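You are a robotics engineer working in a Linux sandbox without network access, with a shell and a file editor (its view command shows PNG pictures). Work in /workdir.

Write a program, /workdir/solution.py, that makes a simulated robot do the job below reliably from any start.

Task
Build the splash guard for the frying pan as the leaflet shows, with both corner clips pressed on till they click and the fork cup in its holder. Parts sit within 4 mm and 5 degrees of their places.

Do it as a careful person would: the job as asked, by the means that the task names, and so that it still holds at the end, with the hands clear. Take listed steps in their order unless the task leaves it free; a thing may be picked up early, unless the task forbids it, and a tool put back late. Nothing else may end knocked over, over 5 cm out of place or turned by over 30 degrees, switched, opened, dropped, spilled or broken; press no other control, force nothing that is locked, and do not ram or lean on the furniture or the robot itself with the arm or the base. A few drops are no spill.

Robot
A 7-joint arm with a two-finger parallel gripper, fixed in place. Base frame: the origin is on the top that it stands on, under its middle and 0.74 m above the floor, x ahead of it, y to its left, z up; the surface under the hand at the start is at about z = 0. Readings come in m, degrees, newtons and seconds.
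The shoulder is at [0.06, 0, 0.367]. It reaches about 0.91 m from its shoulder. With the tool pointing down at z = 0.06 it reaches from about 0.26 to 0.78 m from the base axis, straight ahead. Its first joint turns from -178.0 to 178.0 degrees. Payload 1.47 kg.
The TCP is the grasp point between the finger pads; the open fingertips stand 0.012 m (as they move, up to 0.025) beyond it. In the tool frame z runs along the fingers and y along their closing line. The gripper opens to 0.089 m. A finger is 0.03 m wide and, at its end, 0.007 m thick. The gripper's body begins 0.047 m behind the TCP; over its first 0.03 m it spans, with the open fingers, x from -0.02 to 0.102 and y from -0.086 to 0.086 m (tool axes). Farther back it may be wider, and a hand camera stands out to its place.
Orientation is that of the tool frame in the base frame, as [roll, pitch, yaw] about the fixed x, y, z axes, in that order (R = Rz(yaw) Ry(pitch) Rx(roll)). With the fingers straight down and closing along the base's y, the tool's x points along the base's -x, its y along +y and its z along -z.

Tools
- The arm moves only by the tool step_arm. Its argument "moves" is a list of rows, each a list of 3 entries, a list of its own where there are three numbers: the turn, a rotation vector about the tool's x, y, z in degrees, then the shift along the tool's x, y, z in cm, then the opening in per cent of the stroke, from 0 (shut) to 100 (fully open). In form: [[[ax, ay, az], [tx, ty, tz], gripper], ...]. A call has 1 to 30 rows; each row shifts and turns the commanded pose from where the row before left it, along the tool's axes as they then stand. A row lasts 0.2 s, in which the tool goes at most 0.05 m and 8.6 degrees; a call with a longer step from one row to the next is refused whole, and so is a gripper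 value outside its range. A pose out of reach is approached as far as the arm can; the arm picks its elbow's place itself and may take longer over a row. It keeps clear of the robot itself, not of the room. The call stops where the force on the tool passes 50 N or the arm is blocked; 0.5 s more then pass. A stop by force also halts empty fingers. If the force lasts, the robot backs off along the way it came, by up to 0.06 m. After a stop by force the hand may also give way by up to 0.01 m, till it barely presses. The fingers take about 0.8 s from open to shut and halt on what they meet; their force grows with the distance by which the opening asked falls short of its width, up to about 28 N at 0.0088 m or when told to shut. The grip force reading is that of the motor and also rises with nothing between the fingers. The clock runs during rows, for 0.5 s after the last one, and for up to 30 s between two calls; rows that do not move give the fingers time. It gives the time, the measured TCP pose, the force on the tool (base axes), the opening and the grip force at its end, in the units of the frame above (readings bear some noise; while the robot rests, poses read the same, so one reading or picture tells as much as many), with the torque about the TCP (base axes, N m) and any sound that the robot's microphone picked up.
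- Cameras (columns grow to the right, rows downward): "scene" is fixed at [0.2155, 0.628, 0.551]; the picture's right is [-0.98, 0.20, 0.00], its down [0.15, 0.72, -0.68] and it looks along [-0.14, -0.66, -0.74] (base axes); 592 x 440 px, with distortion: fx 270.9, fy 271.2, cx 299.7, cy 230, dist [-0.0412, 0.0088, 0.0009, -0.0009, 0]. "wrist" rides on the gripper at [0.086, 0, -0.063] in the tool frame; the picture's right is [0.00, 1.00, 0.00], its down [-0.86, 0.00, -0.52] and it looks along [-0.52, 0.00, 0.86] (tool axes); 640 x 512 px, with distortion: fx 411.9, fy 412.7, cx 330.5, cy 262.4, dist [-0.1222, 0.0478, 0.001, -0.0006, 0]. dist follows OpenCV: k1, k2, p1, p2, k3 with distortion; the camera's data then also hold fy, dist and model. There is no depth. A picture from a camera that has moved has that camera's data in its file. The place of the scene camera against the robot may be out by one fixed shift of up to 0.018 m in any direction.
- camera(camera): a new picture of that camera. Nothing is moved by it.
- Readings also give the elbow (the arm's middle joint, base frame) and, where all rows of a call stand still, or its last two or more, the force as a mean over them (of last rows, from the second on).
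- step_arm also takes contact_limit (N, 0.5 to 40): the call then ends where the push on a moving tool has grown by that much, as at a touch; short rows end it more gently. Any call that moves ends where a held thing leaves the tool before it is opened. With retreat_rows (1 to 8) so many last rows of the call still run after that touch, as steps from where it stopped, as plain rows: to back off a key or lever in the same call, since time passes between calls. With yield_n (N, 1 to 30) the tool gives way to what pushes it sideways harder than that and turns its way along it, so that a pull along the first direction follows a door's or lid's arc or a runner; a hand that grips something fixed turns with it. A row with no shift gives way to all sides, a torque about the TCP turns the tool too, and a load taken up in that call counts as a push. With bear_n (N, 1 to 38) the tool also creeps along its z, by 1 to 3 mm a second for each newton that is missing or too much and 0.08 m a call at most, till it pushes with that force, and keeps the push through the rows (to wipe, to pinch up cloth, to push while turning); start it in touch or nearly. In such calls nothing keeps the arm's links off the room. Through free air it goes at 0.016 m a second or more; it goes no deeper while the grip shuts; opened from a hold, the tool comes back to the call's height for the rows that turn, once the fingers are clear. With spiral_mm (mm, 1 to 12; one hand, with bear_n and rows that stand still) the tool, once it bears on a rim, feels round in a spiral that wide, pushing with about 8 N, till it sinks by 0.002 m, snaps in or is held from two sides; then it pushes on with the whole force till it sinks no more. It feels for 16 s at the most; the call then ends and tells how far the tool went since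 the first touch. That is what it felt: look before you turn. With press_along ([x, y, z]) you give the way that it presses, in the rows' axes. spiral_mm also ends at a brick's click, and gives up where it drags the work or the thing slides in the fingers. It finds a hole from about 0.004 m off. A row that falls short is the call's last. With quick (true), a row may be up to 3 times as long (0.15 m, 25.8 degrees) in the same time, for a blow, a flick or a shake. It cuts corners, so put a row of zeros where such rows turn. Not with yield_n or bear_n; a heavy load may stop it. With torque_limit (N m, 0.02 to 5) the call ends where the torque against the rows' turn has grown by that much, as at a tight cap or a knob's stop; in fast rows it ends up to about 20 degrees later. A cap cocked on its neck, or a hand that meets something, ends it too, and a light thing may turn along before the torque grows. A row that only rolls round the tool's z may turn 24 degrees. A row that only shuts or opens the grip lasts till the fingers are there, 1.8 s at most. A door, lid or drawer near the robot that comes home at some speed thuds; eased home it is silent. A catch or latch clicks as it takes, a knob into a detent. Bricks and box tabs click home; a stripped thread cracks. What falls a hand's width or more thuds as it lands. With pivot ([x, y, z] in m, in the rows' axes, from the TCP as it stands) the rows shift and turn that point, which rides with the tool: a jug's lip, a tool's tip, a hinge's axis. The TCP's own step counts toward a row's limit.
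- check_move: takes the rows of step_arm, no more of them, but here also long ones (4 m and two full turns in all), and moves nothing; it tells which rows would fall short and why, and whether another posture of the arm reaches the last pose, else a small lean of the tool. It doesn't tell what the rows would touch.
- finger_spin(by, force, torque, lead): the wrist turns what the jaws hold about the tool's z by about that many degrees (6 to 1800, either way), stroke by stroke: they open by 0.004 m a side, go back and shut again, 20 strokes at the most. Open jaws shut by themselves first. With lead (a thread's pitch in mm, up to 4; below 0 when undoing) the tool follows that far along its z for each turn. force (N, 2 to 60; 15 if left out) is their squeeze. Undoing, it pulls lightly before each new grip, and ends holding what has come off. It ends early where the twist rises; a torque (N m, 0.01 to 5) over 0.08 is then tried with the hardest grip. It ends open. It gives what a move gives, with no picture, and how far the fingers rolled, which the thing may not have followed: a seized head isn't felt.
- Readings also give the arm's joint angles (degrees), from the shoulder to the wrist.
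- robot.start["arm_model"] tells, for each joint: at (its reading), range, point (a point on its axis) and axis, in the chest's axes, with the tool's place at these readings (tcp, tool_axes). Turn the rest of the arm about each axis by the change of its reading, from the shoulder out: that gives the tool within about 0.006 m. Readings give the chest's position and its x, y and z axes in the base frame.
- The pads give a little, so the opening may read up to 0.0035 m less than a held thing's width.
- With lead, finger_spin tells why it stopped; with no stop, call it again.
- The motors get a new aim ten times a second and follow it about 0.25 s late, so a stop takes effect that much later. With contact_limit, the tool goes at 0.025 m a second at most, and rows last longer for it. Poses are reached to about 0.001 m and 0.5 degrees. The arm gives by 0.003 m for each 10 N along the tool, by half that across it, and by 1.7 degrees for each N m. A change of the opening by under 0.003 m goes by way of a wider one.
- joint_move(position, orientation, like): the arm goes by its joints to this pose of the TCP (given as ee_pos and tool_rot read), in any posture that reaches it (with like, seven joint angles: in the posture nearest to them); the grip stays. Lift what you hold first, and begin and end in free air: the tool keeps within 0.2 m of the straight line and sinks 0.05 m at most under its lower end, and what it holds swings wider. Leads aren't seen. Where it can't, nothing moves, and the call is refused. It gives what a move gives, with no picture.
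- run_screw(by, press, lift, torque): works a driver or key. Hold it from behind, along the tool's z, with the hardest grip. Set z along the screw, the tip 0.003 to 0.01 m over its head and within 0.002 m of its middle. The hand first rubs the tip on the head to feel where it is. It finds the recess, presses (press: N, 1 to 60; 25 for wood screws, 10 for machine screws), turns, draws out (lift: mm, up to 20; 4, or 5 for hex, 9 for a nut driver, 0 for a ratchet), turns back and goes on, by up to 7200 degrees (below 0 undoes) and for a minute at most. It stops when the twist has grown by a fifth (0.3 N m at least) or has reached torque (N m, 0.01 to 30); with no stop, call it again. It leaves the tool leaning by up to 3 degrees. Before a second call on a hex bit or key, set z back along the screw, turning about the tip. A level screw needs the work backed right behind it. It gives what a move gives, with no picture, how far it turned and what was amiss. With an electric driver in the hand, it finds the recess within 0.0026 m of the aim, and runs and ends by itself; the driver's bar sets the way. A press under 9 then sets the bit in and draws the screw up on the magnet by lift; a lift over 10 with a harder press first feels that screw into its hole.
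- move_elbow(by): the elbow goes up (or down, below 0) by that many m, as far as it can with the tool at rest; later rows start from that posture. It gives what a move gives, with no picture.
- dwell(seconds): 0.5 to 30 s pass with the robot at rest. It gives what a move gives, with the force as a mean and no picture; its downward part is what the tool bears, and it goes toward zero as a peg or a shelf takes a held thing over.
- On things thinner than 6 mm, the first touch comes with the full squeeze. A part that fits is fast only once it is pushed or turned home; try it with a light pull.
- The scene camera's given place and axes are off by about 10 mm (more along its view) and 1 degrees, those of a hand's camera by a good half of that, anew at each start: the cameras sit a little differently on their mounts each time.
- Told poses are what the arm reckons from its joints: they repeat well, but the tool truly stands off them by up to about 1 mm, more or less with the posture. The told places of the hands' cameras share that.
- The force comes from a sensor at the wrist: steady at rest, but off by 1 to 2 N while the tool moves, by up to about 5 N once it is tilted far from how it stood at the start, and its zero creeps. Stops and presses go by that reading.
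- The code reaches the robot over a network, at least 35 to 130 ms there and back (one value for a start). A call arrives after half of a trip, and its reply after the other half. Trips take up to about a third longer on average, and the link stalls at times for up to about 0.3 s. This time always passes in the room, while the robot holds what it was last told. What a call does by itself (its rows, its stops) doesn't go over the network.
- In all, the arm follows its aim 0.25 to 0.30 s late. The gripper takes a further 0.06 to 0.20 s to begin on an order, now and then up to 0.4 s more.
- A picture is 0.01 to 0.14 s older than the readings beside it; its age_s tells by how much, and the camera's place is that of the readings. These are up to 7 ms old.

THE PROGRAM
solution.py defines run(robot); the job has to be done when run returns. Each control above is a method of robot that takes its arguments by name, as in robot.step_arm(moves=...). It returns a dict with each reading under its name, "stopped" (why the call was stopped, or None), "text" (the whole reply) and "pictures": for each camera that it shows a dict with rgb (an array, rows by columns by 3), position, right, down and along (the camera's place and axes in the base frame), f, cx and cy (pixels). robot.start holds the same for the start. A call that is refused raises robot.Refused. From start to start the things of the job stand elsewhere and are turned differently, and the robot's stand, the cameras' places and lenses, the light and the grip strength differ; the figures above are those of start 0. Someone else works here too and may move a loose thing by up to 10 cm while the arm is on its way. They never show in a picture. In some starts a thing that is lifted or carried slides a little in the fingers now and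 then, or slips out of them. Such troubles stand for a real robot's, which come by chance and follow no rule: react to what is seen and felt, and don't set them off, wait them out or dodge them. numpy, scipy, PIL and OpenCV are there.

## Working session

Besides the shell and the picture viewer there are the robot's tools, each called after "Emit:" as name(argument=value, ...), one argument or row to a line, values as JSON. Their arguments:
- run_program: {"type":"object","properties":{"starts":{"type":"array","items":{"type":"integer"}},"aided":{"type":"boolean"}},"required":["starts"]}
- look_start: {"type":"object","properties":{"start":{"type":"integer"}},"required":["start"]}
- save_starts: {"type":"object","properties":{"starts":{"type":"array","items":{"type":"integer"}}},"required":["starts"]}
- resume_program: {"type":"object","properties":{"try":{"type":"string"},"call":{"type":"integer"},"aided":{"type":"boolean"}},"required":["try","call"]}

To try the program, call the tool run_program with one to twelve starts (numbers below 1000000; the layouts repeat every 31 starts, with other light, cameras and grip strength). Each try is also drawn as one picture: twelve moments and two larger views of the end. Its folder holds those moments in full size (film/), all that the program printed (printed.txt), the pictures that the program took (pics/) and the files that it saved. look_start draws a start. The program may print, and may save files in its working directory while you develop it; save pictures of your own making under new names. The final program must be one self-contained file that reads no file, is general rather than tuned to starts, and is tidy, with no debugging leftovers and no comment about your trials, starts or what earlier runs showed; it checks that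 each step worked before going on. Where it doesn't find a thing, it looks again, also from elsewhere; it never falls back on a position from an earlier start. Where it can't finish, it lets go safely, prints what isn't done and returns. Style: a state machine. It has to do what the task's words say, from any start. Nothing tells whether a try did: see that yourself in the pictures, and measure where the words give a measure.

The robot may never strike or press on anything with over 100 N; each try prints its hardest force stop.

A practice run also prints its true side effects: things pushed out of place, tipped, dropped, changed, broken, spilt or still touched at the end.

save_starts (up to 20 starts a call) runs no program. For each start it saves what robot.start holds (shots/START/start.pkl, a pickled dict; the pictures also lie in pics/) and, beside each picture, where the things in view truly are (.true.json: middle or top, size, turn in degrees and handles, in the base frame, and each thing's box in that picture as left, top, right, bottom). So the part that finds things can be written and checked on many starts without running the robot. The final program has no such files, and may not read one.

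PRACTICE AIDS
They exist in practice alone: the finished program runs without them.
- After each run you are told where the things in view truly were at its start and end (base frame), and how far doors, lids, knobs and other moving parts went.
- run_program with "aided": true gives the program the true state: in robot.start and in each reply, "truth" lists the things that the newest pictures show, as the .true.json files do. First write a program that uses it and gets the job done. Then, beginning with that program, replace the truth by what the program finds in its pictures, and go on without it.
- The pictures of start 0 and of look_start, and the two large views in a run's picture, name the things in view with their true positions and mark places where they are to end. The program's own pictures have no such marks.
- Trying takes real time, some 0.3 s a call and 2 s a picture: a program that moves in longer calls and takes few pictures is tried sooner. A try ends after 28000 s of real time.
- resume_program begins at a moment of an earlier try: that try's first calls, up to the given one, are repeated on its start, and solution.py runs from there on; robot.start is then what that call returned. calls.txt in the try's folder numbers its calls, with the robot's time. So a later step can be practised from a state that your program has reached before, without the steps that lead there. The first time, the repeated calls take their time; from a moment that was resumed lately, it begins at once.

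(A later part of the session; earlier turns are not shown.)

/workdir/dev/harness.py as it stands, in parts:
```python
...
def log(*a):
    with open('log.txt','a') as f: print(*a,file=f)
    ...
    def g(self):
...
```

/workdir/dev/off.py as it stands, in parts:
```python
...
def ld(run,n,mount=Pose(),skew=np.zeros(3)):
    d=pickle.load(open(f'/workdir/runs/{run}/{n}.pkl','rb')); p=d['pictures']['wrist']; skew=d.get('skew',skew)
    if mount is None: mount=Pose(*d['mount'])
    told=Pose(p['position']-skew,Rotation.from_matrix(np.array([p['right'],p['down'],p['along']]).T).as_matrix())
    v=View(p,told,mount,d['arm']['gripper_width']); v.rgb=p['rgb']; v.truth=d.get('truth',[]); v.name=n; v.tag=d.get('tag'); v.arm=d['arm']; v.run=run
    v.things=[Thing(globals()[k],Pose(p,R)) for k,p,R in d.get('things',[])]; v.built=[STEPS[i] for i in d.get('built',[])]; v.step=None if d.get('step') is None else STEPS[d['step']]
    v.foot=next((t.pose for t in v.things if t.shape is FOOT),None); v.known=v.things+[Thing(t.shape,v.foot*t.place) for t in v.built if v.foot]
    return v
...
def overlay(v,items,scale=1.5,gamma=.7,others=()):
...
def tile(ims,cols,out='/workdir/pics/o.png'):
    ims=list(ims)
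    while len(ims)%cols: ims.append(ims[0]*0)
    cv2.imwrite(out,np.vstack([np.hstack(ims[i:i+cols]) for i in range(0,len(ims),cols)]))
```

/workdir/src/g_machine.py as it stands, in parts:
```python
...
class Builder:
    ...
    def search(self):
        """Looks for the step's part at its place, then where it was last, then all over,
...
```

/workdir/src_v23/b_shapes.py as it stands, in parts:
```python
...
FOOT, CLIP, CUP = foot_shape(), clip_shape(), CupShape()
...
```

Emit:
run_program(
  starts=[236,237,238,239,240,241,242,243,244,245,246,247],
  aided=true,
)

```text
start 236: the program ran to its end; ended at 326 s after 157 calls; force stops 0; side effects: none; picture: runs/024_start236/film.png
truly, at the start (base frame, m): splash guard foot middle [0.3, 0.228, 0.033], turned 90.0 degrees; wide guard panel middle [0.317, -0.136, 0.083], turned 9.0 degrees; guard wing middle [0.309, -0.081, 0.083], turned -171.0 degrees; guard wing middle [0.3, -0.027, 0.083], turned -171.0 degrees; fork cup middle [0.292, 0.484, 0.051], turned 31.0 degrees; corner clip middle [0.469, 0.197, 0.012], turned -6.0 degrees; corner clip middle [0.357, 0.678, 0.012], turned 83.0 degrees; slotted panel board middle [0.309, -0.084, 0.019], turned 99.0 degrees
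truly, at the end (base frame, m): splash guard foot middle [0.3, 0.228, 0.033], turned 90.0 degrees; wide guard panel middle [0.208, 0.2, 0.091], turned 90.0 degrees; guard wing middle [0.304, 0.066, 0.091], turned 180.0 degrees; guard wing middle [0.305, 0.336, 0.091], turned -180.0 degrees; fork cup middle [0.344, 0.379, 0.053], turned 15.0 degrees; corner clip middle [0.208, 0.335, 0.164], turned 0.0 degrees; corner clip middle [0.208, 0.065, 0.164], turned -90.0 degrees
The splash guard is built.

start 237: the program ran to its end; ended at 389 s after 196 calls; force stops 0; side effects: none; picture: runs/024_start237/film.png
truly, at the start (base frame, m): splash guard foot middle [0.35, 0.278, 0.033], turned 90.0 degrees; wide guard panel middle [0.363, -0.075, 0.083], turned -1.0 degrees; guard wing middle [0.364, -0.02, 0.083], turned 179.0 degrees; guard wing middle [0.366, 0.035, 0.083], turned 179.0 degrees; fork cup middle [0.245, 0.56, 0.046], turned 19.0 degrees; corner clip middle [0.499, 0.194, 0.012], turned 5.0 degrees; corner clip middle [0.269, 0.724, 0.012], turned -71.0 degrees; splash guard leaflet middle [0.002, 0.515, 0.133], turned 79.0 degrees; teal clip board middle [0.375, 0.555, 0.004], turned 97.0 degrees
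truly, at the end (base frame, m): splash guard foot middle [0.35, 0.278, 0.033], turned 90.0 degrees; wide guard panel middle [0.258, 0.251, 0.091], turned -90.0 degrees; guard wing middle [0.355, 0.116, 0.091], turned -180.0 degrees; guard wing middle [0.355, 0.386, 0.091], turned -180.0 degrees; fork cup middle [0.394, 0.43, 0.053], turned -32.0 degrees; corner clip middle [0.258, 0.386, 0.164], turned 0.0 degrees; corner clip middle [0.258, 0.116, 0.164], turned 0.0 degrees
seat: the wide panel does not go into its place
The splash guard is built.

start 238: the program ran to its end; ended at 395 s after 189 calls; force stops 0; side effects: none; picture: runs/024_start238/film.png
truly, at the start (base frame, m): splash guard foot middle [0.352, 0.298, 0.033], turned -17.0 degrees; wide guard panel middle [0.323, -0.013, 0.083], turned 0.0 degrees; guard wing middle [0.323, 0.042, 0.083], turned -180.0 degrees; guard wing middle [0.323, 0.097, 0.083], turned -180.0 degrees; fork cup middle [0.453, 0.592, 0.043], turned -133.0 degrees; corner clip middle [0.328, 0.502, 0.012], turned 90.0 degrees; corner clip middle [0.44, 0.711, 0.012], turned 176.0 degrees; slotted panel board middle [0.323, 0.039, 0.019], turned 90.0 degrees
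truly, at the end (base frame, m): splash guard foot middle [0.352, 0.298, 0.033], turned -17.0 degrees; wide guard panel middle [0.353, 0.396, 0.091], turned -17.0 degrees; guard wing middle [0.195, 0.342, 0.091], turned 73.0 degrees; guard wing middle [0.454, 0.262, 0.091], turned 73.0 degrees; fork cup middle [0.484, 0.212, 0.053], turned -106.0 degrees; corner clip middle [0.483, 0.357, 0.164], turned 73.0 degrees; corner clip middle [0.225, 0.438, 0.164], turned 163.0 degrees
The splash guard is built.

start 239: the program ran to its end; ended at 331 s after 158 calls; force stops 0; side effects: none; picture: runs/024_start239/film.png
truly, at the start (base frame, m): splash guard foot middle [0.298, 0.235, 0.033], turned 91.0 degrees; wide guard panel middle [0.319, -0.134, 0.083], turned -7.0 degrees; guard wing middle [0.325, -0.079, 0.083], turned 173.0 degrees; guard wing middle [0.332, -0.025, 0.083], turned 173.0 degrees; fork cup middle [0.458, 0.218, 0.043], turned 46.0 degrees; corner clip middle [0.375, 0.629, 0.012], turned 3.0 degrees; corner clip middle [0.464, 0.482, 0.012], turned 20.0 degrees; slotted panel board middle [0.325, -0.082, 0.019], turned 83.0 degrees
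truly, at the end (base frame, m): splash guard foot middle [0.298, 0.235, 0.033], turned 91.0 degrees; wide guard panel middle [0.207, 0.206, 0.091], turned 91.0 degrees; guard wing middle [0.308, 0.073, 0.091], turned -179.0 degrees; guard wing middle [0.301, 0.343, 0.091], turned -178.0 degrees; fork cup middle [0.337, 0.388, 0.053], turned 77.0 degrees; corner clip middle [0.21, 0.071, 0.164], turned 91.0 degrees; corner clip middle [0.204, 0.341, 0.164], turned 91.0 degrees
The splash guard is built.

start 240: the program ran to its end; ended at 444 s after 224 calls; force stops 0; side effects: none; picture: runs/024_start240/film.png
truly, at the start (base frame, m): splash guard foot middle [0.306, 0.279, 0.033], turned 90.0 degrees; wide guard panel middle [0.326, -0.063, 0.083], turned -3.0 degrees; guard wing middle [0.329, -0.008, 0.083], turned 177.0 degrees; guard wing middle [0.332, 0.047, 0.083], turned 177.0 degrees; fork cup middle [0.408, 0.646, 0.046], turned 156.0 degrees; corner clip middle [0.467, 0.564, 0.012], turned -110.0 degrees; corner clip middle [0.452, 0.217, 0.012], turned 4.0 degrees; slotted panel board middle [0.329, -0.01, 0.019], turned 87.0 degrees
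truly, at the end (base frame, m): splash guard foot middle [0.306, 0.279, 0.033], turned 90.0 degrees; wide guard panel middle [0.214, 0.252, 0.091], turned 90.0 degrees; guard wing middle [0.312, 0.117, 0.091], turned -180.0 degrees; guard wing middle [0.31, 0.387, 0.091], turned -180.0 degrees; fork cup middle [0.349, 0.431, 0.053], turned -54.0 degrees; corner clip middle [0.215, 0.117, 0.164], turned 0.0 degrees; corner clip middle [0.214, 0.387, 0.164], turned 1.0 degrees
seat: the other wing does not go into its place
carry: the other wing has slipped out of the fingers
The splash guard is built.

start 241: the program ran to its end; ended at 313 s after 159 calls; force stops 0; side effects: none; picture: runs/024_start241/film.png
truly, at the start (base frame, m): splash guard foot middle [0.347, 0.184, 0.033], turned 89.0 degrees; wide guard panel middle [0.374, -0.187, 0.083], turned 6.0 degrees; guard wing middle [0.368, -0.132, 0.083], turned -174.0 degrees; guard wing middle [0.362, -0.077, 0.083], turned -174.0 degrees; fork cup middle [0.414, 0.62, 0.043], turned 26.0 degrees; corner clip middle [0.503, 0.21, 0.012], turned 48.0 degrees; corner clip middle [0.519, 0.383, 0.012], turned 65.0 degrees; teal clip board middle [0.37, 0.458, 0.004], turned 90.0 degrees; splash guard leaflet middle [0.025, 0.435, 0.133], turned 103.0 degrees
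truly, at the end (base frame, m): splash guard foot middle [0.347, 0.184, 0.033], turned 89.0 degrees; wide guard panel middle [0.255, 0.157, 0.091], turned 89.0 degrees; guard wing middle [0.349, 0.021, 0.091], turned 179.0 degrees; guard wing middle [0.354, 0.291, 0.091], turned 179.0 degrees; fork cup middle [0.394, 0.335, 0.053], turned -65.0 degrees; corner clip middle [0.257, 0.292, 0.164], turned 89.0 degrees; corner clip middle [0.252, 0.022, 0.164], turned -2.0 degrees
The splash guard is built.

start 242: the program ran to its end; ended at 356 s after 174 calls; force stops 0; side effects: none; picture: runs/024_start242/film.png
truly, at the start (base frame, m): splash guard foot middle [0.277, 0.23, 0.033], turned -78.0 degrees; wide guard panel middle [0.305, -0.128, 0.083], turned 1.0 degrees; guard wing middle [0.303, -0.073, 0.083], turned -179.0 degrees; guard wing middle [0.302, -0.018, 0.083], turned -179.0 degrees; fork cup middle [0.193, 0.51, 0.043], turned 178.0 degrees; corner clip middle [0.471, 0.172, 0.012], turned 12.0 degrees; corner clip middle [0.408, 0.547, 0.02], turned 86.0 degrees; teal clip board middle [0.347, 0.526, 0.004], turned 79.0 degrees
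truly, at the end (base frame, m): splash guard foot middle [0.277, 0.23, 0.033], turned -78.0 degrees; wide guard panel middle [0.361, 0.275, 0.091], turned 102.0 degrees; guard wing middle [0.238, 0.387, 0.091], turned 12.0 degrees; guard wing middle [0.294, 0.124, 0.091], turned 12.0 degrees; fork cup middle [0.266, 0.072, 0.053], turned -169.0 degrees; corner clip middle [0.333, 0.407, 0.164], turned 12.0 degrees; corner clip middle [0.389, 0.143, 0.164], turned 102.0 degrees
approach: the hand met something on its way down
The splash guard is built.

start 243: the program ran to its end; ended at 320 s after 157 calls; force stops 0; side effects: none; picture: runs/024_start243/film.png
truly, at the start (base frame, m): splash guard foot middle [0.386, 0.217, 0.033], turned 3.0 degrees; wide guard panel middle [0.378, -0.085, 0.083], turned -9.0 degrees; guard wing middle [0.386, -0.03, 0.083], turned 171.0 degrees; guard wing middle [0.395, 0.024, 0.083], turned 171.0 degrees; fork cup middle [0.516, 0.427, 0.043], turned 169.0 degrees; corner clip middle [0.362, 0.392, 0.012], turned 156.0 degrees; corner clip middle [0.385, 0.674, 0.012], turned 171.0 degrees; splash guard leaflet middle [0.021, 0.5, 0.133], turned 105.0 degrees; teal clip board middle [0.35, 0.548, 0.004], turned 85.0 degrees
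truly, at the end (base frame, m): splash guard foot middle [0.386, 0.217, 0.033], turned 3.0 degrees; wide guard panel middle [0.353, 0.307, 0.091], turned 3.0 degrees; guard wing middle [0.224, 0.204, 0.091], turned 93.0 degrees; guard wing middle [0.493, 0.219, 0.091], turned 93.0 degrees; fork cup middle [0.54, 0.183, 0.053], turned 172.0 degrees; corner clip middle [0.488, 0.314, 0.164], turned -177.0 degrees; corner clip middle [0.219, 0.299, 0.164], turned 93.0 degrees; slotted panel board middle [0.386, -0.033, 0.019], turned 81.0 degrees
The splash guard is built.

start 244: the program ran to its end; ended at 373 s after 193 calls; force stops 0; side effects: none; picture: runs/024_start244/film.png
truly, at the start (base frame, m): splash guard foot middle [0.364, 0.169, 0.033], turned 85.0 degrees; wide guard panel middle [0.378, -0.181, 0.083], turned 3.0 degrees; guard wing middle [0.375, -0.126, 0.083], turned -177.0 degrees; guard wing middle [0.373, -0.071, 0.083], turned -177.0 degrees; fork cup middle [0.22, 0.5, 0.024], turned 87.0 degrees; corner clip middle [0.529, 0.231, 0.012], turned 37.0 degrees; corner clip middle [0.423, 0.563, 0.012], turned 43.0 degrees; splash guard leaflet middle [0.006, 0.445, 0.133], turned 88.0 degrees; teal clip board middle [0.375, 0.453, 0.004], turned 87.0 degrees
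truly, at the end (base frame, m): splash guard foot middle [0.364, 0.169, 0.033], turned 85.0 degrees; wide guard panel middle [0.27, 0.15, 0.091], turned 85.0 degrees; guard wing middle [0.356, 0.007, 0.091], turned 175.0 degrees; guard wing middle [0.378, 0.276, 0.091], turned 175.0 degrees; fork cup middle [0.419, 0.316, 0.053], turned 164.0 degrees; corner clip middle [0.259, 0.016, 0.164], turned -5.0 degrees; corner clip middle [0.282, 0.285, 0.164], turned -5.0 degrees
grip: the other clip is not where it was
The splash guard is built.

start 245: the program ran to its end; ended at 480 s after 227 calls; force stops 0; side effects: none; picture: runs/024_start245/film.png
truly, at the start (base frame, m): splash guard foot middle [0.346, 0.263, 0.033], turned 89.0 degrees; wide guard panel middle [0.355, -0.083, 0.083], turned -4.0 degrees; guard wing middle [0.359, -0.028, 0.083], turned 176.0 degrees; guard wing middle [0.362, 0.027, 0.083], turned 176.0 degrees; fork cup middle [0.2, 0.502, 0.043], turned 135.0 degrees; corner clip middle [0.349, 0.708, 0.012], turned 97.0 degrees; corner clip middle [0.512, 0.459, 0.012], turned -11.0 degrees; splash guard leaflet middle [0.007, 0.514, 0.133], turned 101.0 degrees; teal clip board middle [0.37, 0.558, 0.004], turned 90.0 degrees
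truly, at the end (base frame, m): splash guard foot middle [0.346, 0.263, 0.033], turned 89.0 degrees; wide guard panel middle [0.254, 0.237, 0.091], turned 89.0 degrees; guard wing middle [0.35, 0.101, 0.091], turned 179.0 degrees; guard wing middle [0.352, 0.371, 0.091], turned 179.0 degrees; fork cup middle [0.39, 0.414, 0.053], turned 17.0 degrees; corner clip middle [0.252, 0.102, 0.164], turned 179.0 degrees; corner clip middle [0.255, 0.372, 0.164], turned -1.0 degrees
carry: the fork cup has slipped out of the fingers
The splash guard is built.

start 246: the program ran to its end; ended at 558 s after 347 calls; force stops 0; side effects: sg back on the floor; picture: runs/024_start246/film.png
truly, at the start (base frame, m): splash guard foot middle [0.301, 0.232, 0.033], turned 90.0 degrees; wide guard panel middle [0.327, -0.125, 0.083], turned -3.0 degrees; guard wing middle [0.331, -0.07, 0.083], turned 177.0 degrees; guard wing middle [0.334, -0.015, 0.083], turned 177.0 degrees; fork cup middle [0.466, 0.447, 0.043], turned -132.0 degrees; corner clip middle [0.346, 0.714, 0.012], turned -148.0 degrees; corner clip middle [0.272, 0.669, 0.012], turned -51.0 degrees; teal clip board middle [0.32, 0.508, 0.004], turned 90.0 degrees; splash guard leaflet middle [-0.069, 0.482, 0.133], turned 87.0 degrees
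truly, at the end (base frame, m): splash guard foot middle [0.301, 0.232, 0.033], turned 90.0 degrees; wide guard panel middle [0.731, 0.077, -0.738], turned 73.0 degrees; guard wing middle [0.331, -0.07, 0.083], turned 177.0 degrees; guard wing middle [0.333, -0.022, 0.083], turned 177.0 degrees; fork cup middle [0.466, 0.447, 0.043], turned -132.0 degrees; corner clip middle [0.346, 0.714, 0.012], turned -148.0 degrees; corner clip middle [0.272, 0.669, 0.012], turned -51.0 degrees; slotted panel board middle [0.33, -0.073, 0.019], turned 87.0 degrees
seat: the wide panel does not go into its place
recover: the held thing left the tool; the commanded pose is now the measured one
search: the wide panel is nowhere to be seen
search: the wide panel is nowhere to be seen
search: the wide panel is nowhere to be seen
search: the wide panel is nowhere to be seen
Not done: the wide panel, the wing by the holder, the other wing, the clip by the holder, the other clip, the fork cup

start 247: the program ran to its end; ended at 324 s after 158 calls; force stops 0; side effects: none; picture: runs/024_start247/film.png
truly, at the start (base frame, m): splash guard foot middle [0.35, 0.278, 0.033], turned 90.0 degrees; wide guard panel middle [0.351, -0.088, 0.083], turned -9.0 degrees; guard wing middle [0.36, -0.034, 0.083], turned 171.0 degrees; guard wing middle [0.369, 0.021, 0.083], turned 171.0 degrees; fork cup middle [0.515, 0.532, 0.043], turned 176.0 degrees; corner clip middle [0.405, 0.521, 0.02], turned 75.0 degrees; corner clip middle [0.511, 0.353, 0.012], turned 101.0 degrees; splash guard leaflet middle [-0.008, 0.525, 0.133], turned 93.0 degrees; teal clip board middle [0.355, 0.561, 0.004], turned 82.0 degrees
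truly, at the end (base frame, m): splash guard foot middle [0.35, 0.278, 0.033], turned 90.0 degrees; wide guard panel middle [0.258, 0.252, 0.091], turned 90.0 degrees; guard wing middle [0.355, 0.116, 0.091], turned 180.0 degrees; guard wing middle [0.354, 0.386, 0.091], turned 180.0 degrees; fork cup middle [0.393, 0.429, 0.053], turned 116.0 degrees; corner clip middle [0.258, 0.117, 0.164], turned 90.0 degrees; corner clip middle [0.259, 0.387, 0.164], turned 90.0 degrees
The splash guard is built.
```

```bash
cd /workdir && for s in 237 246; do echo == $s; sed -n 3,24p runs/024_start$s/log.txt | cut -c1-190; done; echo == 240; sed -n 31,62p runs/024_start240/log.txt | cut -c1-190; echo == 242; grep -B6 -A3 '!!' runs/024_start242/log.txt | cut -c1-170
```

```text
== 237
  35.0 examine  v08 the wide panel
   face v08 [-0.1 -0.5  0. ] 0.85 true-est[-0.1 1.0 -0.1] tilt 2/2
  52.8 plan     v09 the wide panel
   from [ 0.363 -0.076  0.083] tilt 2 to [0.258 0.251 0.091] lean 2 0 cost 16 
  52.8 approach v09 the wide panel
   over v09 [ 0.   0.2 -0. ] 0.86 true-est[-0.1 0.8 -0.1] tilt 2/2
  62.7 grip     v10 the wide panel
   width 0.0027 held [ 0.354 -0.    -0.549]
  70.2 carry    v10 the wide panel
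  75.4 seat     v10 the wide panel
   foot [ 3.635 -1.442] -0.4 true-est[-4.0 1.9 0.0] tilt 0/0 | held [ 0.4 -0.  -0.5] [0. 0. 0.] true-est[0.3 0.6 -2.8] tilt 0/0
   lower gap 52.5 xy [-0.067 -0.307] F [-0.3, 0.3, -1.2]  stopped in row 7: the force on the tool chang
   !! Setback the wide panel does not go into its place [0.2606, 0.2486, 0.3507] 0.0027
  86.8 recover  v11 the wide panel
   lower gap 2.8 xy [-0.644  0.181] F [-0.5, -0.2, 0.6]  stopped in row 10: the force on the tool chan
 108.3 search   v11 the wide panel
   at_place the wide panel none
   find wide guard panel ('wide guard panel', array([ 0.362, -0.075,  0.084]), 1, 0.87, 'true-est[0.5 -0.7 -0.9] tilt 1/2')
 126.6 examine  v15 the wide panel
   face v15 [-0.3 -1.   0. ] 0.87 true-est[0.9 0.3 -0.9] tilt 2/2
 130.4 plan     v16 the wide panel
   from [ 0.362 -0.076  0.084] tilt 2 to [0.261 0.249 0.091] lean 2 0 cost 22 
== 246
  36.3 examine  v08 the wide panel
   face v08 [-0.4 -0.1  0. ] 0.88 true-est[-1.1 0.4 -0.7] tilt 2/2
  53.5 plan     v09 the wide panel
   from [ 0.328 -0.125  0.084] tilt 2 to [0.209 0.204 0.091] lean 2 0 cost 16 
  53.5 approach v09 the wide panel
   over v09 [ 0.1  1.  -0. ] 0.85 true-est[-1.1 -0.6 -0.7] tilt 1/2
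  63.1 grip     v10 the wide panel
   width 0.003 held [ 0.417 -0.    -0.649]
  70.6 carry    v10 the wide panel
  75.9 seat     v10 the wide panel
   foot [0.343 0.115] -0.12 true-est[-0.6 -0.5 -0.0] tilt 0/0 | held [ 0.4 -0.  -0.6] [0. 0. 0.] true-est[-0.3 -1.9 -40.4] tilt 0/1
   lower gap 40.2 xy [ 0.592 -0.18 ] F [0.2, -0.3, 1.4]  stopped in row 8: the force on the tool chang
   !! Setback the wide panel does not go into its place [0.209, 0.2039, 0.3501] 0.003
  87.9 recover  v11 the wide panel
   !! Mishap the held thing left the tool; the commanded pose is now the measured one [0.3379, 0.0234, 0.3513] 0.0
  90.7 recover  v11 the wide panel
  93.1 search   v11 the wide panel
   GONE v11 guard wing [ 0.335 -0.015  0.084] true-est[-1.9 -6.7 -0.6] tilt 2/4
   at_place the wide panel none
   find wide guard panel None
   find guard wing None
   find wide guard panel None
== 240
   at_place the wing by the holder True [ 0.262 -0.017 -0.327] [-0.2  0.   0.1] 0.91 true-est[1.2 0.4 0.3] tilt 0/0
 145.8 examine  v16 the other wing
   face v16 [ 0.3 -0.6 -0. ] 0.83 true-est[0.0 0.1 0.1] tilt 3/2
 149.3 plan     v17 the other wing
   from [ 0.329 -0.008  0.083] tilt 3 to [0.31  0.117 0.091] lean 3 0 cost 7 
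 149.3 approach v17 the other wing
   over v17 [-0.  -0.4  0. ] 0.88 true-est[0.0 0.5 0.0] tilt 3/2
 158.4 grip     v18 the other wing
   width 0.0029 held [-0.379  0.     0.202]
 166.0 carry    v18 the other wing
 170.3 seat     v18 the other wing
   foot [0.239 0.449] 0.04 true-est[0.5 -0.8 -0.0] tilt 0/0 | held [-0.4  0.   0.2] [0. 0. 0.] true-est[1.9 1.6 -39.8] tilt 0/1
   lower gap 39.2 xy [-0.244  0.193] F [-1.3, -0.1, 1.1]  stopped in row 2: the force on the tool chang
   !! Setback the other wing does not go into its place [0.3107, 0.1171, 0.3507] 0.0029
 183.2 recover  v19 the other wing
   lower gap 68.1 xy [-0.109 -0.517] F [-0.1, 0.0, -1.0]  stopped in row 7: the force on the tool chang
 201.6 search   v19 the other wing
   at_place the other wing none
   find guard wing ('guard wing', array([ 0.338, -0.015,  0.083]), 4, 0.9, 'true-est[0.1 -0.5 0.1] tilt 4/4')
 219.8 examine  v23 the other wing
   face v23 [-0.5 -0.9 -0.1] 0.87 true-est[0.7 0.4 0.2] tilt 3/4
 226.3 plan     v24 the other wing
   from [ 0.337 -0.015  0.083] tilt 3 to [0.311 0.117 0.091] lean 15 15 cost 54 
 226.3 approach v24 the other wing
   over v24 [-0.  -0.2 -0. ] 0.86 true-est[0.7 0.6 0.2] tilt 3/4
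 235.9 grip     v25 the other wing
   width 0.0033 held [ 0.031 -0.    -0.099]
 243.5 carry    v25 the other wing
   !! Mishap the other wing has slipped out of the fingers [0.3375, -0.0187, 0.3507] 0.0
 246.5 recover  v25 the other wing
 249.2 search   v25 the other wing
   at_place the other wing none
== 242
 233.4 check    v23 the clip by the holder
   at_place the clip by the holder True [-0.647  0.917  0.548] [ 0.1 -0.   0.1] 0.68 true-est[-0.2 0.0 -0.5] tilt 0/0
 234.5 examine  v24 the other clip
 234.5 plan     v24 the other clip
   from [0.471 0.171 0.012] tilt 0 to [0.332 0.407 0.164] lean 0 0 cost 47 
 234.5 approach v24 the other clip
   !! Setback the hand met something on its way down [0.4705, 0.1706, 0.1282] 0.0499
 244.2 recover  v24 the other clip
 246.3 search   v24 the other clip
   at_place the other clip none
```

View /workdir/runs/024_start246/film.png

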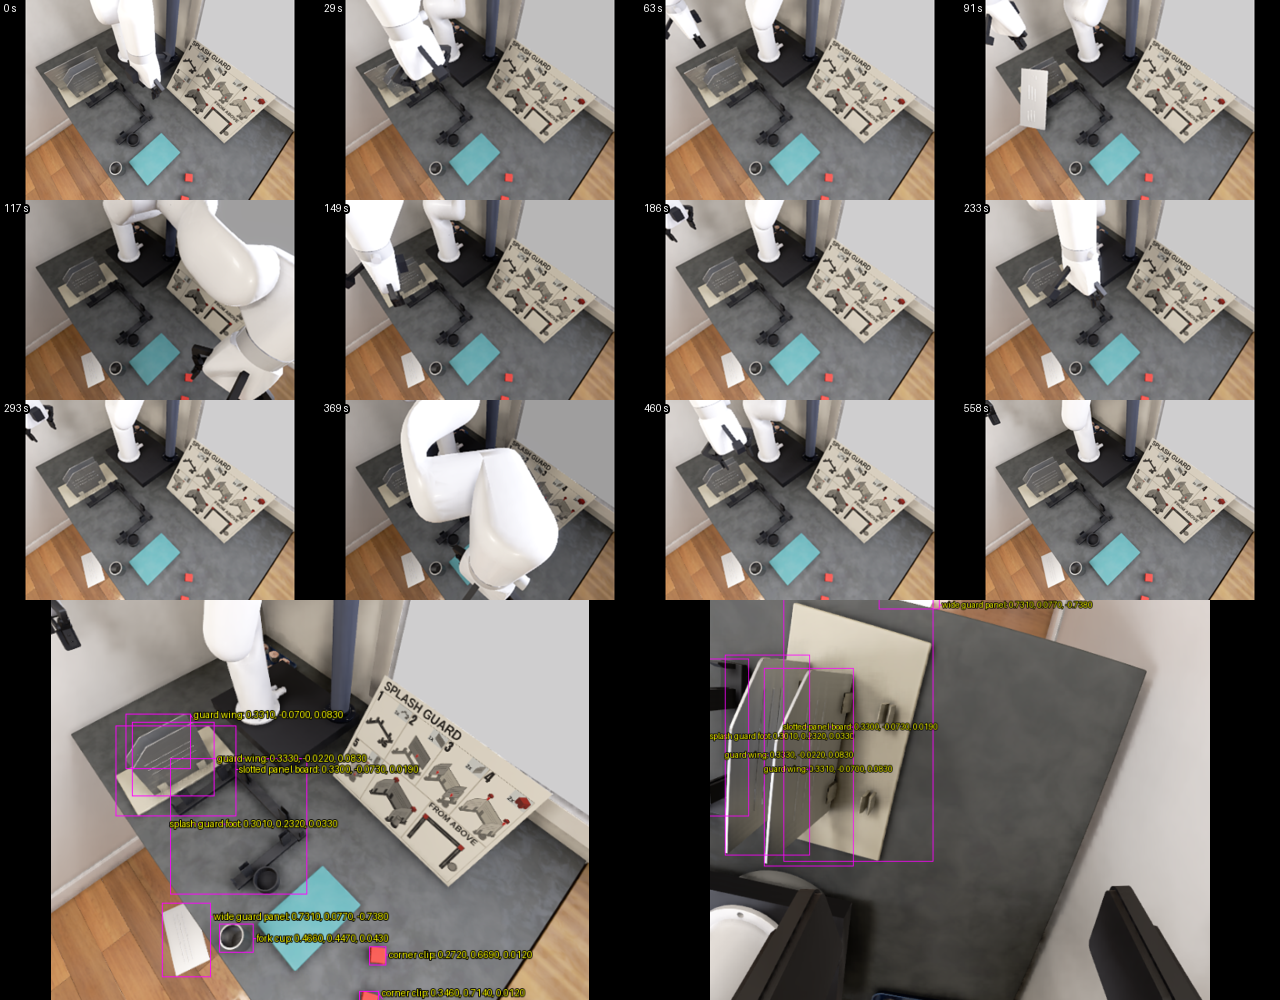

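```bash
cd /workdir && cat > dev/pstat.py <<'E'
import glob,re,numpy as np
rows=[]
for f in sorted(glob.glob('/workdir/runs/0*/log.txt')):
    run=f.split('/')[-2]
    if int(run[:3])<13: continue
    L=open(f).read().split('\n')
    for i,l in enumerate(L):
        m=re.match(r'\s*[\d.]+ seat\s+(v\d+) (the wide panel|the wing by the holder|the other wing)',l)
        if m and 'foot [' in L[i+1]:
            a=re.findall(r'true-est\[([^\]]*)\]',L[i+1]); d=re.search(r'foot \[([^\]]*)\] (\S+)',L[i+1]); g=re.search(r'lower gap (\S+)',L[i+2])
            if len(a)==2: rows.append((run,m[1],m[2],np.array(d[1].split(),float),float(d[2]),np.array(a[0].split(),float),np.array(a[1].split(),float),float(g[1]) if g else None))
print(len(rows))
post=np.array([r[5][:2] for r in rows]); pre=post+np.array([r[3] for r in rows])
print('foot err before refit rms',np.sqrt((pre**2).mean(0)),'max',np.abs(pre).max(0),'after',np.sqrt((post**2).mean(0)),np.abs(post).max(0))
for r in rows:
    if np.hypot(*r[5][:2])>2.6 or abs(r[6][2])>4.5 or r[7] is None or r[7]>5: print(r[0],r[1],r[2],'refit',r[3],r[4],'err',r[5][:2],'held',r[6],'gap',r[7])
import pickle; pickle.dump(rows,open('/workdir/dev/pstat.pkl','wb'))
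E
python3 dev/pstat.py; cat > dev/tmp.py <<'E'
exec(open('/workdir/dev/off.py').read())
ims=[]
for run,n in (('024_start237','v10'),('024_start246','v10'),('024_start240','v18'),('024_start240','v14')):
    v=ld(run,n,None); ims.append(overlay(v,[t for t in v.known if t.shape is FOOT],scale=1.1))
tile(ims,2)
E
python3 dev/tmp.py
```

```text
273
foot err before refit rms [1.00838179 1.0347612 ] max [3.363 3.172] after [1.01463648 1.05535439] [4.  3.6]
013_start13 v10 the wide panel refit [-0.115 -0.075] 0.07 err [ 1.7 -0.7] held [ 0.6  1.4 -9.3] gap 9.2
013_start13 v18 the other wing refit [ 0.27  -0.506] -0.3 err [ 0.6 -0.5] held [ 0.1 -0.  -5. ] gap 4.8
013_start16 v20 the wing by the holder refit [0.196 0.019] 0.0 err [-0.4 -0.3] held [ 0.6 -0.   0.5] gap 5.7
013_start4 v22 the wide panel refit [-1.112 -0.076] 0.08 err [ 1.1 -0.6] held [ 0.2  0.2 -6. ] gap 5.1
014_start18 v14 the wing by the holder refit [0.129 0.66 ] -0.14 err [0.3 0.5] held [  0.   -0.2 -36.9] gap 37.0
014_start18 v21 the wing by the holder refit [ 0.168 -0.502] 0.01 err [0.2 1. ] held [ -1.3   1.1 -34.4] gap 34.5
014_start26 v10 the wide panel refit [-0.277  0.023] 0.09 err [1.1 1.4] held [ 0.6  1.3 -0.2] gap 13.6
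015_start22 v10 the wide panel refit [ 0.075 -0.855] 0.05 err [-0.9  0.5] held [-0.1  0.3 -6. ] gap 5.4
015_start22 v20 the wing by the holder refit [-0.535  0.543] 0.05 err [-0.4 -0.1] held [-0.2  0.5 -1.5] gap 5.5
015_start25 v10 the wide panel refit [-1.836 -0.18 ] 0.54 err [2.4 2. ] held [-0.   0.7 -1.4] gap 1.0
015_start6 v10 the wide panel refit [ 0.334 -0.178] 0.17 err [0.1 0.1] held [-0.1  0.8 -3.9] gap 7.8
015_start6 v14 the wing by the holder refit [0.275 0.337] -0.12 err [-0.1 -0.4] held [ 0.4 -0.5  0.4] gap 8.1
016_start38 v10 the wide panel refit [-0.096 -0.288] 0.15 err [-0.9 -0.8] held [-0.3 -0.3 -6.4] gap 5.9
018_start49 v10 the wide panel refit [-1.851 -2.314] 0.74 err [2.4 2.1] held [-0.4  0.6  0.2] gap 1.4
018_start49 v14 the wing by the holder refit [1.406 2.211] -0.59 err [0.7 0.8] held [  1.1   1.1 -39.3] gap 39.2
018_start58 v18 the other wing refit [0.193 0.264] 0.12 err [-1.5 -2.6] held [-0.6 -0.9 -1.2] gap 0.7
019_start201 v18 the other wing refit [-0.803 -0.243] -0.4 err [0.3 1.8] held [-0.   0.5  0.1] gap 9.9
019_start203 v10 the wide panel refit [ 0.018 -0.086] 0.09 err [ 0.9 -0.4] held [-0.4  0.5 -6.2] gap 5.7
019_start204 v10 the wide panel refit [ 0.131 -0.334] -0.02 err [-1.3  2.1] held [ -0.    0.3 -38.8] gap 76.7
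019_start208 v10 the wide panel refit [0.3   0.117] -0.12 err [-1.3 -0.1] held [ 0.2 -0.2 -8.4] gap 7.8
019_start210 v10 the wide panel refit [-0.189 -0.841] 0.16 err [0.9 0.6] held [ -0.4   1.1 -18.4] gap 18.7
020_start212 v10 the wide panel refit [ 0.232 -2.761] -0.61 err [2.  3.6] held [-0.1  0.3  0.6] gap 0.2
020_start217 v14 the wing by the holder refit [-0.542  1.348] -0.1 err [-0.1 -0.5] held [ 0.9 -0.4 -4.8] gap 5.2
020_start217 v18 the other wing refit [0.198 0.196] 0.11 err [-0.2 -0.9] held [-0.4 -0.1 -8.5] gap 10.6
020_start218 v10 the wide panel refit [-0.269 -0.454] 0.03 err [0.6 0.3] held [ 0.5  0.6 -4.1] gap 8.0
020_start218 v18 the other wing refit [0.21  0.478] 0.09 err [ 0.4 -0.3] held [ 0.6 -0.3 -0.2] gap 5.3
020_start221 v10 the wide panel refit [0.942 0.111] -0.09 err [-2.8 -0.3] held [-1.7  0.3 -0.5] gap 0.7
020_start221 v18 the other wing refit [-1.035 -0.258] -0.27 err [-1.4  0.7] held [-1.5  0.4  0.1] gap 5.2
023_start225 v10 the wide panel refit [0.808 0.843] -0.12 err [-3.  -2.7] held [-0.4 -0.5 -1.3] gap 1.5
023_start225 v14 the wing by the holder refit [-0.248 -0.549] 0.23 err [-2.7 -2.5] held [-2.6 -0.8 -0.6] gap 1.2
023_start225 v18 the other wing refit [-0.284 -0.285] -0.09 err [-2.4 -2.1] held [-1.5 -0.2 -0.8] gap 0.9
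023_start226 v10 the wide panel refit [-0.325 -0.315] 0.11 err [-0.4  0.6] held [-0.2  0.8 -5. ] gap 5.2
023_start227 v14 the wing by the holder refit [-0.162 -0.04 ] 0.11 err [-0.3 -0.2] held [-0.2 -0.1 -5.1] gap 5.6
023_start228 v10 the wide panel refit [ 0.171 -1.17 ] -0.13 err [-1.1  2.9] held [-0.7  0.9 -0.7] gap 0.5
023_start228 v24 the other wing refit [ 1.126 -0.223] -0.07 err [-1.7  2.2] held [-0.9  1.5 -3. ] gap 2.8
024_start237 v10 the wide panel refit [ 3.635 -1.442] -0.4 err [-4.   1.9] held [ 0.3  0.6 -2.8] gap 52.5
024_start240 v18 the other wing refit [0.239 0.449] 0.04 err [ 0.5 -0.8] held [  1.9   1.6 -39.8] gap 39.2
024_start246 v10 the wide panel refit [0.343 0.115] -0.12 err [-0.6 -0.5] held [ -0.3  -1.9 -40.4] gap 40.2
```

View /workdir/pics/o.png

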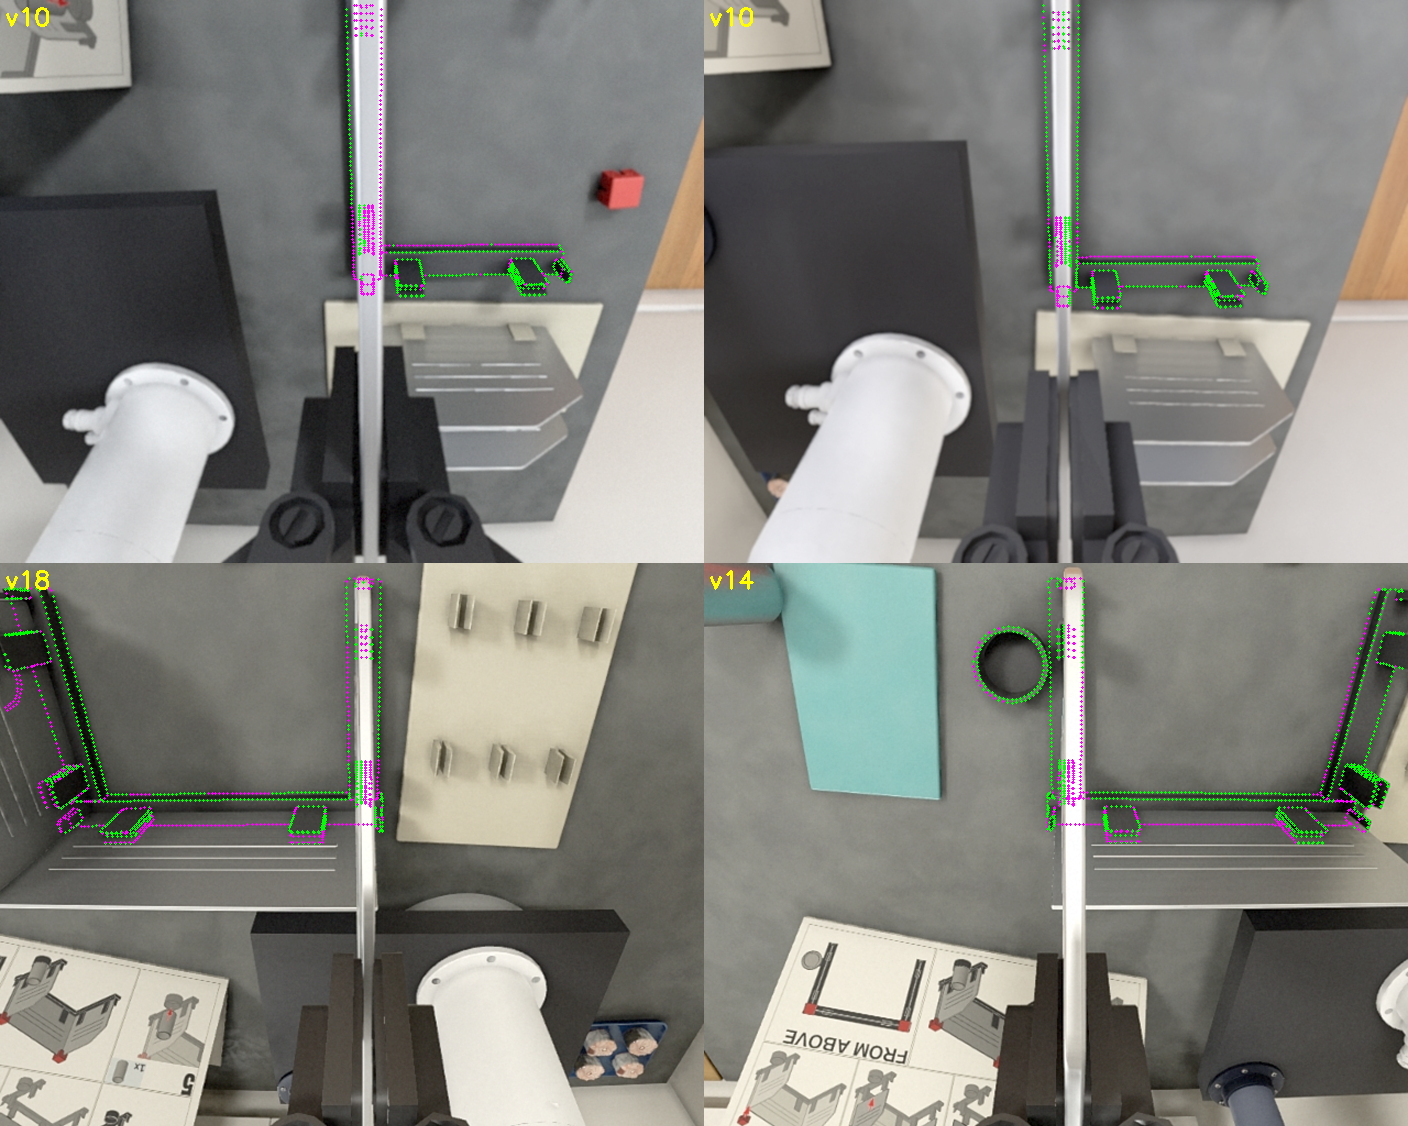

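```bash
cd /workdir && cat src/c_vision.py
```

```text
# -------------------------------------------------------------------------------- vision

CAMERA = Pose([0.0861, 0, -0.0635], Rotation.from_matrix(
    np.array([[0, 1, 0], [-0.8563, 0, -0.5165], [-0.5165, 0, 0.8563]]).T).as_matrix())
AREA = np.array([[-0.12, -0.42], [0.66, 0.93]])     # the part of the counter that is searched
CELL = 0.003
RED = 0.55              # the log of red over green from which a pixel may be a clip's


def tip_reach(width):
    """How far the fingertips stand beyond the TCP at this opening."""
    return 0.0247 - 0.0127 * (max(width - 0.012, 0) / 0.0767) ** 2.3


class View:
    """One wrist picture, with the camera's told pose and the correction of its mount."""

    def __init__(self, picture, told, mount, width):
        self.told, self.eye = told, told * mount
        self.focal = np.array([picture["f"], picture["fy"]])
        self.centre = np.array([picture["cx"], picture["cy"]])
        self.dist = np.array(picture["dist"], float)
        self.colour = np.log(cv2.GaussianBlur(picture["rgb"].astype(np.float32), (0, 0), 0.7) + 15)
        self.grey = self.colour.mean(2)
        self.red = self.colour[..., 0] - self.colour[..., 1]
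        self.slopes = np.dstack([cv2.Sobel(layer, -1, *order) / 8
                                 for layer in (self.grey, 0.5 * self.red)
                                 for order in ((1, 0), (0, 1))])
        self.faint = max(0.012, 2.5 * float(np.median(np.abs(self.slopes[..., :2]))))
        self.open = self._clear_of_fingers(width)
        self.maps = {}

    @property
    def tool(self):
        return self.told * CAMERA.inverse()

    def _clear_of_fingers(self, width):
        mask = np.zeros(self.grey.shape, np.uint8)
        mask[4:-4, 4:-4] = 1
        y, tip = width / 2, tip_reach(width)
        for side in (-1, 1):
            for piece in (box((-0.016, 0.018), (y - 0.001, y + 0.013), (-0.03, tip + 0.001)),
                          box((-0.016, 0.020), (y - 0.005, y + 0.030), (-0.045, tip - 0.037))):
                pixels = self.project(self.tool(piece * [1, side, 1]))
                cv2.fillConvexPoly(mask, cv2.convexHull(pixels.astype(np.int32)), 0)
        return mask

    def project(self, points):
        q = self.eye.local(points)
        xy = q[..., :2] / np.maximum(q[..., 2:], 1e-3)
        x, y = xy[..., 0], xy[..., 1]
        r2 = np.minimum(x * x + y * y, 3.0)
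        k1, k2, p1, p2, k3 = self.dist
        gain = 1 + r2 * (k1 + r2 * (k2 + r2 * k3))
        bent = np.stack([x * gain + 2 * p1 * x * y + p2 * (r2 + 2 * x * x),
                         y * gain + p1 * (r2 + 2 * y * y) + 2 * p2 * x * y], -1)
        return np.clip(bent * self.focal + self.centre, -2000, 2000)

    def shows(self, point):
        return self.sample(self.open, self.project(point[None]))[0, 0] > 0

    def point_at(self, pixel, z):
        """Where the ray through a pixel meets the plane at height z."""
        xy = cv2.undistortPoints(((pixel - self.centre) / self.focal)[None], np.eye(3), self.dist)
        ray = self.eye.R @ [*xy.ravel(), 1]
        return self.eye.p + ray * (z - self.eye.p[2]) / min(ray[2], -1e-3)

    @staticmethod
    def sample(layer, pixels):
        pixels = pixels.astype(np.float32).reshape(-1, pixels.shape[-2], 2)
        return cv2.remap(layer, pixels, None, cv2.INTER_LINEAR)

    def from_above(self, layer, z, cell):
        """A layer of the picture laid on the plane at height z, and where that is seen."""
        x, y = (np.arange(low + CELL / 2, high, CELL) for low, high in AREA.T)
        pixels = self.project(np.stack(np.meshgrid(x, y, [z], indexing="ij"), -1)[:, :, 0])
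        scale = round(CELL / cell)
        pixels = cv2.resize(pixels.astype(np.float32), None, fx=scale, fy=scale)
        return self.sample(layer, pixels), self.sample(self.open, pixels)

    def edge_map(self, z):
        """Edges on the plane at height z as complex numbers of twice their direction."""
        if z not in self.maps:
            grey, seen = self.from_above(self.grey, z, CELL / 3)
            slope = (cv2.Sobel(grey, -1, 0, 1) + 1j * cv2.Sobel(grey, -1, 1, 0)) / 8
            field = -slope ** 2 / (np.abs(slope) ** 2 + (2 * self.faint) ** 2) * seen
            layers = cv2.GaussianBlur(np.dstack([field.real, field.imag, seen]), (0, 0), 2.5)
            self.maps[z] = layers[1::3, 1::3].astype(np.float32)
        return self.maps[z]

    def outline(self, shape, pose, others=()):
        """The shape's edge points that this picture shows: in its frame, as pixels, normals."""
        eye = pose.local(self.eye.p)
        points, directions = shape.edges(eye)
        pixels = self.project(pose(points))
        along = self.project(pose(points + 1e-3 * directions)) - pixels
        scale = self.focal[0] * 1e-3 / length(points - eye)
        keep = (self.sample(self.open, pixels)[0] > 0) & (length(along) > 0.3 * scale)
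        keep[keep] = ~shape.hides(points[keep], eye)
        for other, place in others:
            keep[keep] = ~other.hides(place.local(pose(points[keep])), place.local(self.eye.p))
        normals = along[keep, ::-1] * [-1, 1] / length(along[keep])[:, None]
        return points[keep], pixels[keep], normals

    def nearest_edges(self, pixels, normals, radius):
        """For each pixel: how far along its normal a like-turned edge lies, and if any does."""
        steps = np.arange(-radius - 0.5, radius + 0.6, 0.5)
        n, t = normals[:, None], normals[:, None, ::-1] * [-1, 1]
        slopes = sum(self.sample(self.slopes, pixels[:, None] + steps[:, None] * n + k * t)
                     for k in (-1.5, 0, 1.5)).reshape(len(pixels), len(steps), 2, 2) / 3
        across, along = (np.abs((slopes * d[:, :, None]).sum(-1)).max(-1) for d in (n, t))
        before, here, after = across[:, :-2], across[:, 1:-1], across[:, 2:]
        peak = (here >= before) & (here > after) & (here > self.faint + 1.5 * along[:, 1:-1])
        merit = peak * np.sqrt(np.minimum(here, 0.2)) * np.exp(-1.4 * (steps[1:-1] / radius) ** 2)
        best = np.arange(len(pixels)), merit.argmax(1)
        bend = np.minimum(before[best] - 2 * here[best] + after[best], -1e-9)
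        shift = np.clip(0.25 * (before[best] - after[best]) / bend, -0.5, 0.5)
        return steps[1:-1][best[1]] + shift, peak[best]

    def matches(self, shape, pose, radius, others=()):
        """Edge points of the shape with the pixel and normal of the edge found for each."""
        points, pixels, normals = self.outline(shape, pose, others)
        if len(points) < 8:
            return points[:0], pixels[:0], normals[:0], 0
        offset, found = self.nearest_edges(pixels, normals, radius)
        pixels = pixels + offset[:, None] * normals
        return points[found], pixels[found], normals[found], len(points)


def gleams(cup, view):
    """Whether the picture shows the bright stripe that runs along a steel tube at this pose."""
    line = box((CUP_RADIUS,), (0,), np.linspace(-0.03, 0.03, 7))
    turns = bearing(cup.local(view.eye.p)) + np.degrees(np.arcsin(np.linspace(-0.9, 0.9, 19)))
    shades = view.sample(view.grey, view.project(cup([line @ turn(z=z).T for z in turns])))
    across = np.median(shades, 1)
    top = across.argmax()
    ridge = across[top] - max(across[:top + 1].min(), across[top:].min())
    return view.shows(cup.p) and ridge > 0.1 + 2 * np.abs(shades.T - across).mean()


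def support(shape, pose, views, others=(), radius=1.5):
    """The share of the shape's visible edges that the pictures bear out.  A lying cup mirrors
    the counter and has a faint outline, so its gleam counts as well."""
    found, shown = np.sum([(len(match[0]), match[3]) for match in
                           (view.matches(shape, pose, radius, others) for view in views)], axis=0)
    share = found / max(shown, 25)
    if shape is CUP and lies(pose):
        share += 0.15 if any(gleams(pose, view) for view in views) else -0.15
    return share


def overlap(clip, view):
    """How well the silhouette of a clip at this pose covers the red patch that is there."""
    silhouette = np.zeros_like(view.open)
    for piece in CLIP.pieces:
        corners = np.int32(16 * view.project(clip(piece)))
        cv2.fillConvexPoly(silhouette, cv2.convexHull(corners), 1, shift=4)
    x, y, width, height = cv2.boundingRect(silhouette)
    near = np.s_[max(y - height // 3, 0):y + 4 * height // 3,
                 max(x - width // 3, 0):x + 4 * width // 3]
    red, silhouette = view.red[near] > RED, silhouette[near] > 0
    return (red & silhouette).sum() / max((red | silhouette).sum(), 1)


def merit(shape, pose, views, others=(), radius=1.5):
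    """What rival fits are ranked by: their support, and for a clip its silhouette too."""
    bonus = 3 * np.mean([overlap(pose, view) for view in views]) if shape is CLIP else 0
    return support(shape, pose, views, others, radius) + bonus


def robust_step(misses, count, scale, offset, spread):
    """One Gauss-Newton step on pixel misses, with the prior offset ~ N(0, spread)."""
    miss = misses(np.zeros(count))
    slope = np.stack([misses(0.01 * unit * spread) - miss for unit in np.eye(count)], 1) / 0.01
    step = np.zeros(count)
    for _ in range(5):
        weight = 0.15 / (1 + ((miss + slope @ step) / scale) ** 2)
        step = -np.linalg.solve(slope.T @ (slope * weight[:, None]) + np.eye(count),
                                slope.T @ (weight * miss) + offset / spread)
    return step * spread


def nudged(pose, change):
    return Pose(pose.p + change[:3], turn(*change[3:]) @ pose.R)


FLAT = np.array([0.02, 0.02, 1e-6, 1e-3, 1e-3, 10])     # how far a fit may move: m, degrees
FREE = np.array([0.02, 0.02, 0.005, 8, 8, 10])
STANDING = np.array([0.01, 0.003, 0.001, 2, 0.3, 1])


def fit(shape, guess, views, spread, others=(), radii=(8, 5, 3, 2), axes=np.eye(3)):
    """The pose near guess at which the shape lies on the pictures' edges.  spread tells how
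    far it may shift along and turn about each of the axes."""
    both = np.kron(np.eye(2), axes)
    offset = np.zeros(6)
    for radius in radii:
        found = [view.matches(shape, nudged(guess, both @ offset), radius, others)[:3]
                 for view in views]

        def misses(step):
            pose = nudged(guess, both @ (offset + step))
            return np.concatenate([((view.project(pose(points)) - pixels) * normals).sum(1)
                                   for view, (points, pixels, normals) in zip(views, found)])

        offset = offset + robust_step(misses, 6, radius / 3, offset, np.asarray(spread))
    return nudged(guess, both @ offset)


def best_fit(shape, guesses, views, spread, others=(), allowed=None, **options):
    """The best of the fits that begin at the guesses, with its support."""
    poses = [fit(shape, guess, views, spread, others, **options) for guess in guesses]
    best = max(filter(allowed, poses), key=lambda pose: merit(shape, pose, views, others),
               default=None)
    return best, support(shape, best, views, others) if best else 0.0


def calibrate(foot, views):
    """The camera's mount and the foot's pose that agree with pictures from several sides."""
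    spread = np.array([0.02, 0.02, 1e-4, 1e-3, 1e-3, 5] + [0.005] * 3 + [0.6] * 3)
    offset = np.zeros(12)

    def apply(change):
        mount = nudged(Pose(), change[6:])
        for view in views:
            view.eye = view.told * mount
        return nudged(foot, change[:6]), mount

    for radius in (16, 14, 12, 10, 8, 6, 4, 3, 2, 2):
        pose = apply(offset)[0]
        found = [view.matches(FOOT, pose, radius)[:3] for view in views]

        def misses(step):
            pose = apply(offset + step)[0]
            return np.concatenate([((view.project(pose(points)) - pixels) * normals).sum(1)
                                   for view, (points, pixels, normals) in zip(views, found)])

        offset += robust_step(misses, 12, radius / 3, offset, spread)
    for view in views:
        view.maps.clear()
    return apply(offset)


def level_edges(shape, heights, where=lambda points: True):
    """The shape's level edges at these heights, as a template for sweep."""
    flat = (np.abs(shape.directions[:, 2]) < 0.1) & where(shape.points)
    chosen = [flat & (np.abs(shape.points[:, 2] - z) < 0.001) for z in heights]
    return [(z, shape.points[pick], shape.directions[pick]) for z, pick in zip(heights, chosen)]


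def sweep(template, views, yaws, count, within=None):
    """The likeliest (x, y, yaw) of a template of level edges anywhere on the counter."""
    middle = np.vstack([points for _, points, _ in template]).mean(0) * [1, 1, 0]
    half = int(max(length((points - middle)[:, :2]).max() for _, points, _ in template) / CELL) + 2
    maps = [sum(view.edge_map(z) for view in views) for z, _, _ in template]
    maps = [layers[..., :2] / (layers[..., 2:] + 0.5) for layers in maps]
    best, best_yaw = (np.zeros(maps[0].shape[:2], np.float32) for _ in range(2))
    for yaw in yaws:
        R, score = turn(z=yaw), 0
        for (_, points, directions), field in zip(template, maps):
            i, j = (np.round((points - middle) @ R.T / CELL).astype(int) + half).T[:2]
            twice = 2 * np.radians(bearing((directions @ R.T).T))
            for part, values in enumerate((np.cos(twice), np.sin(twice))):
                kernel = np.zeros((2 * half + 1,) * 2, np.float32)
                np.add.at(kernel, (i, j), values)
                score = score + cv2.filter2D(field[..., part], -1, kernel,
                                             borderType=cv2.BORDER_CONSTANT)
        best_yaw[score > best] = yaw
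        best = np.maximum(best, score)
    peaks = np.argwhere((best == cv2.dilate(best, np.ones((5, 5)))) & (best > 0))
    places = []
    for i, j in peaks[np.argsort(-best[tuple(peaks.T)])]:
        place = level(*(AREA[0] + CELL * np.array([i + 0.5, j + 0.5])), 0, best_yaw[i, j])
        if within is None or within(place.p):
            places.append(place * Pose(-middle))
        if len(places) == count:
            break
    return places
```

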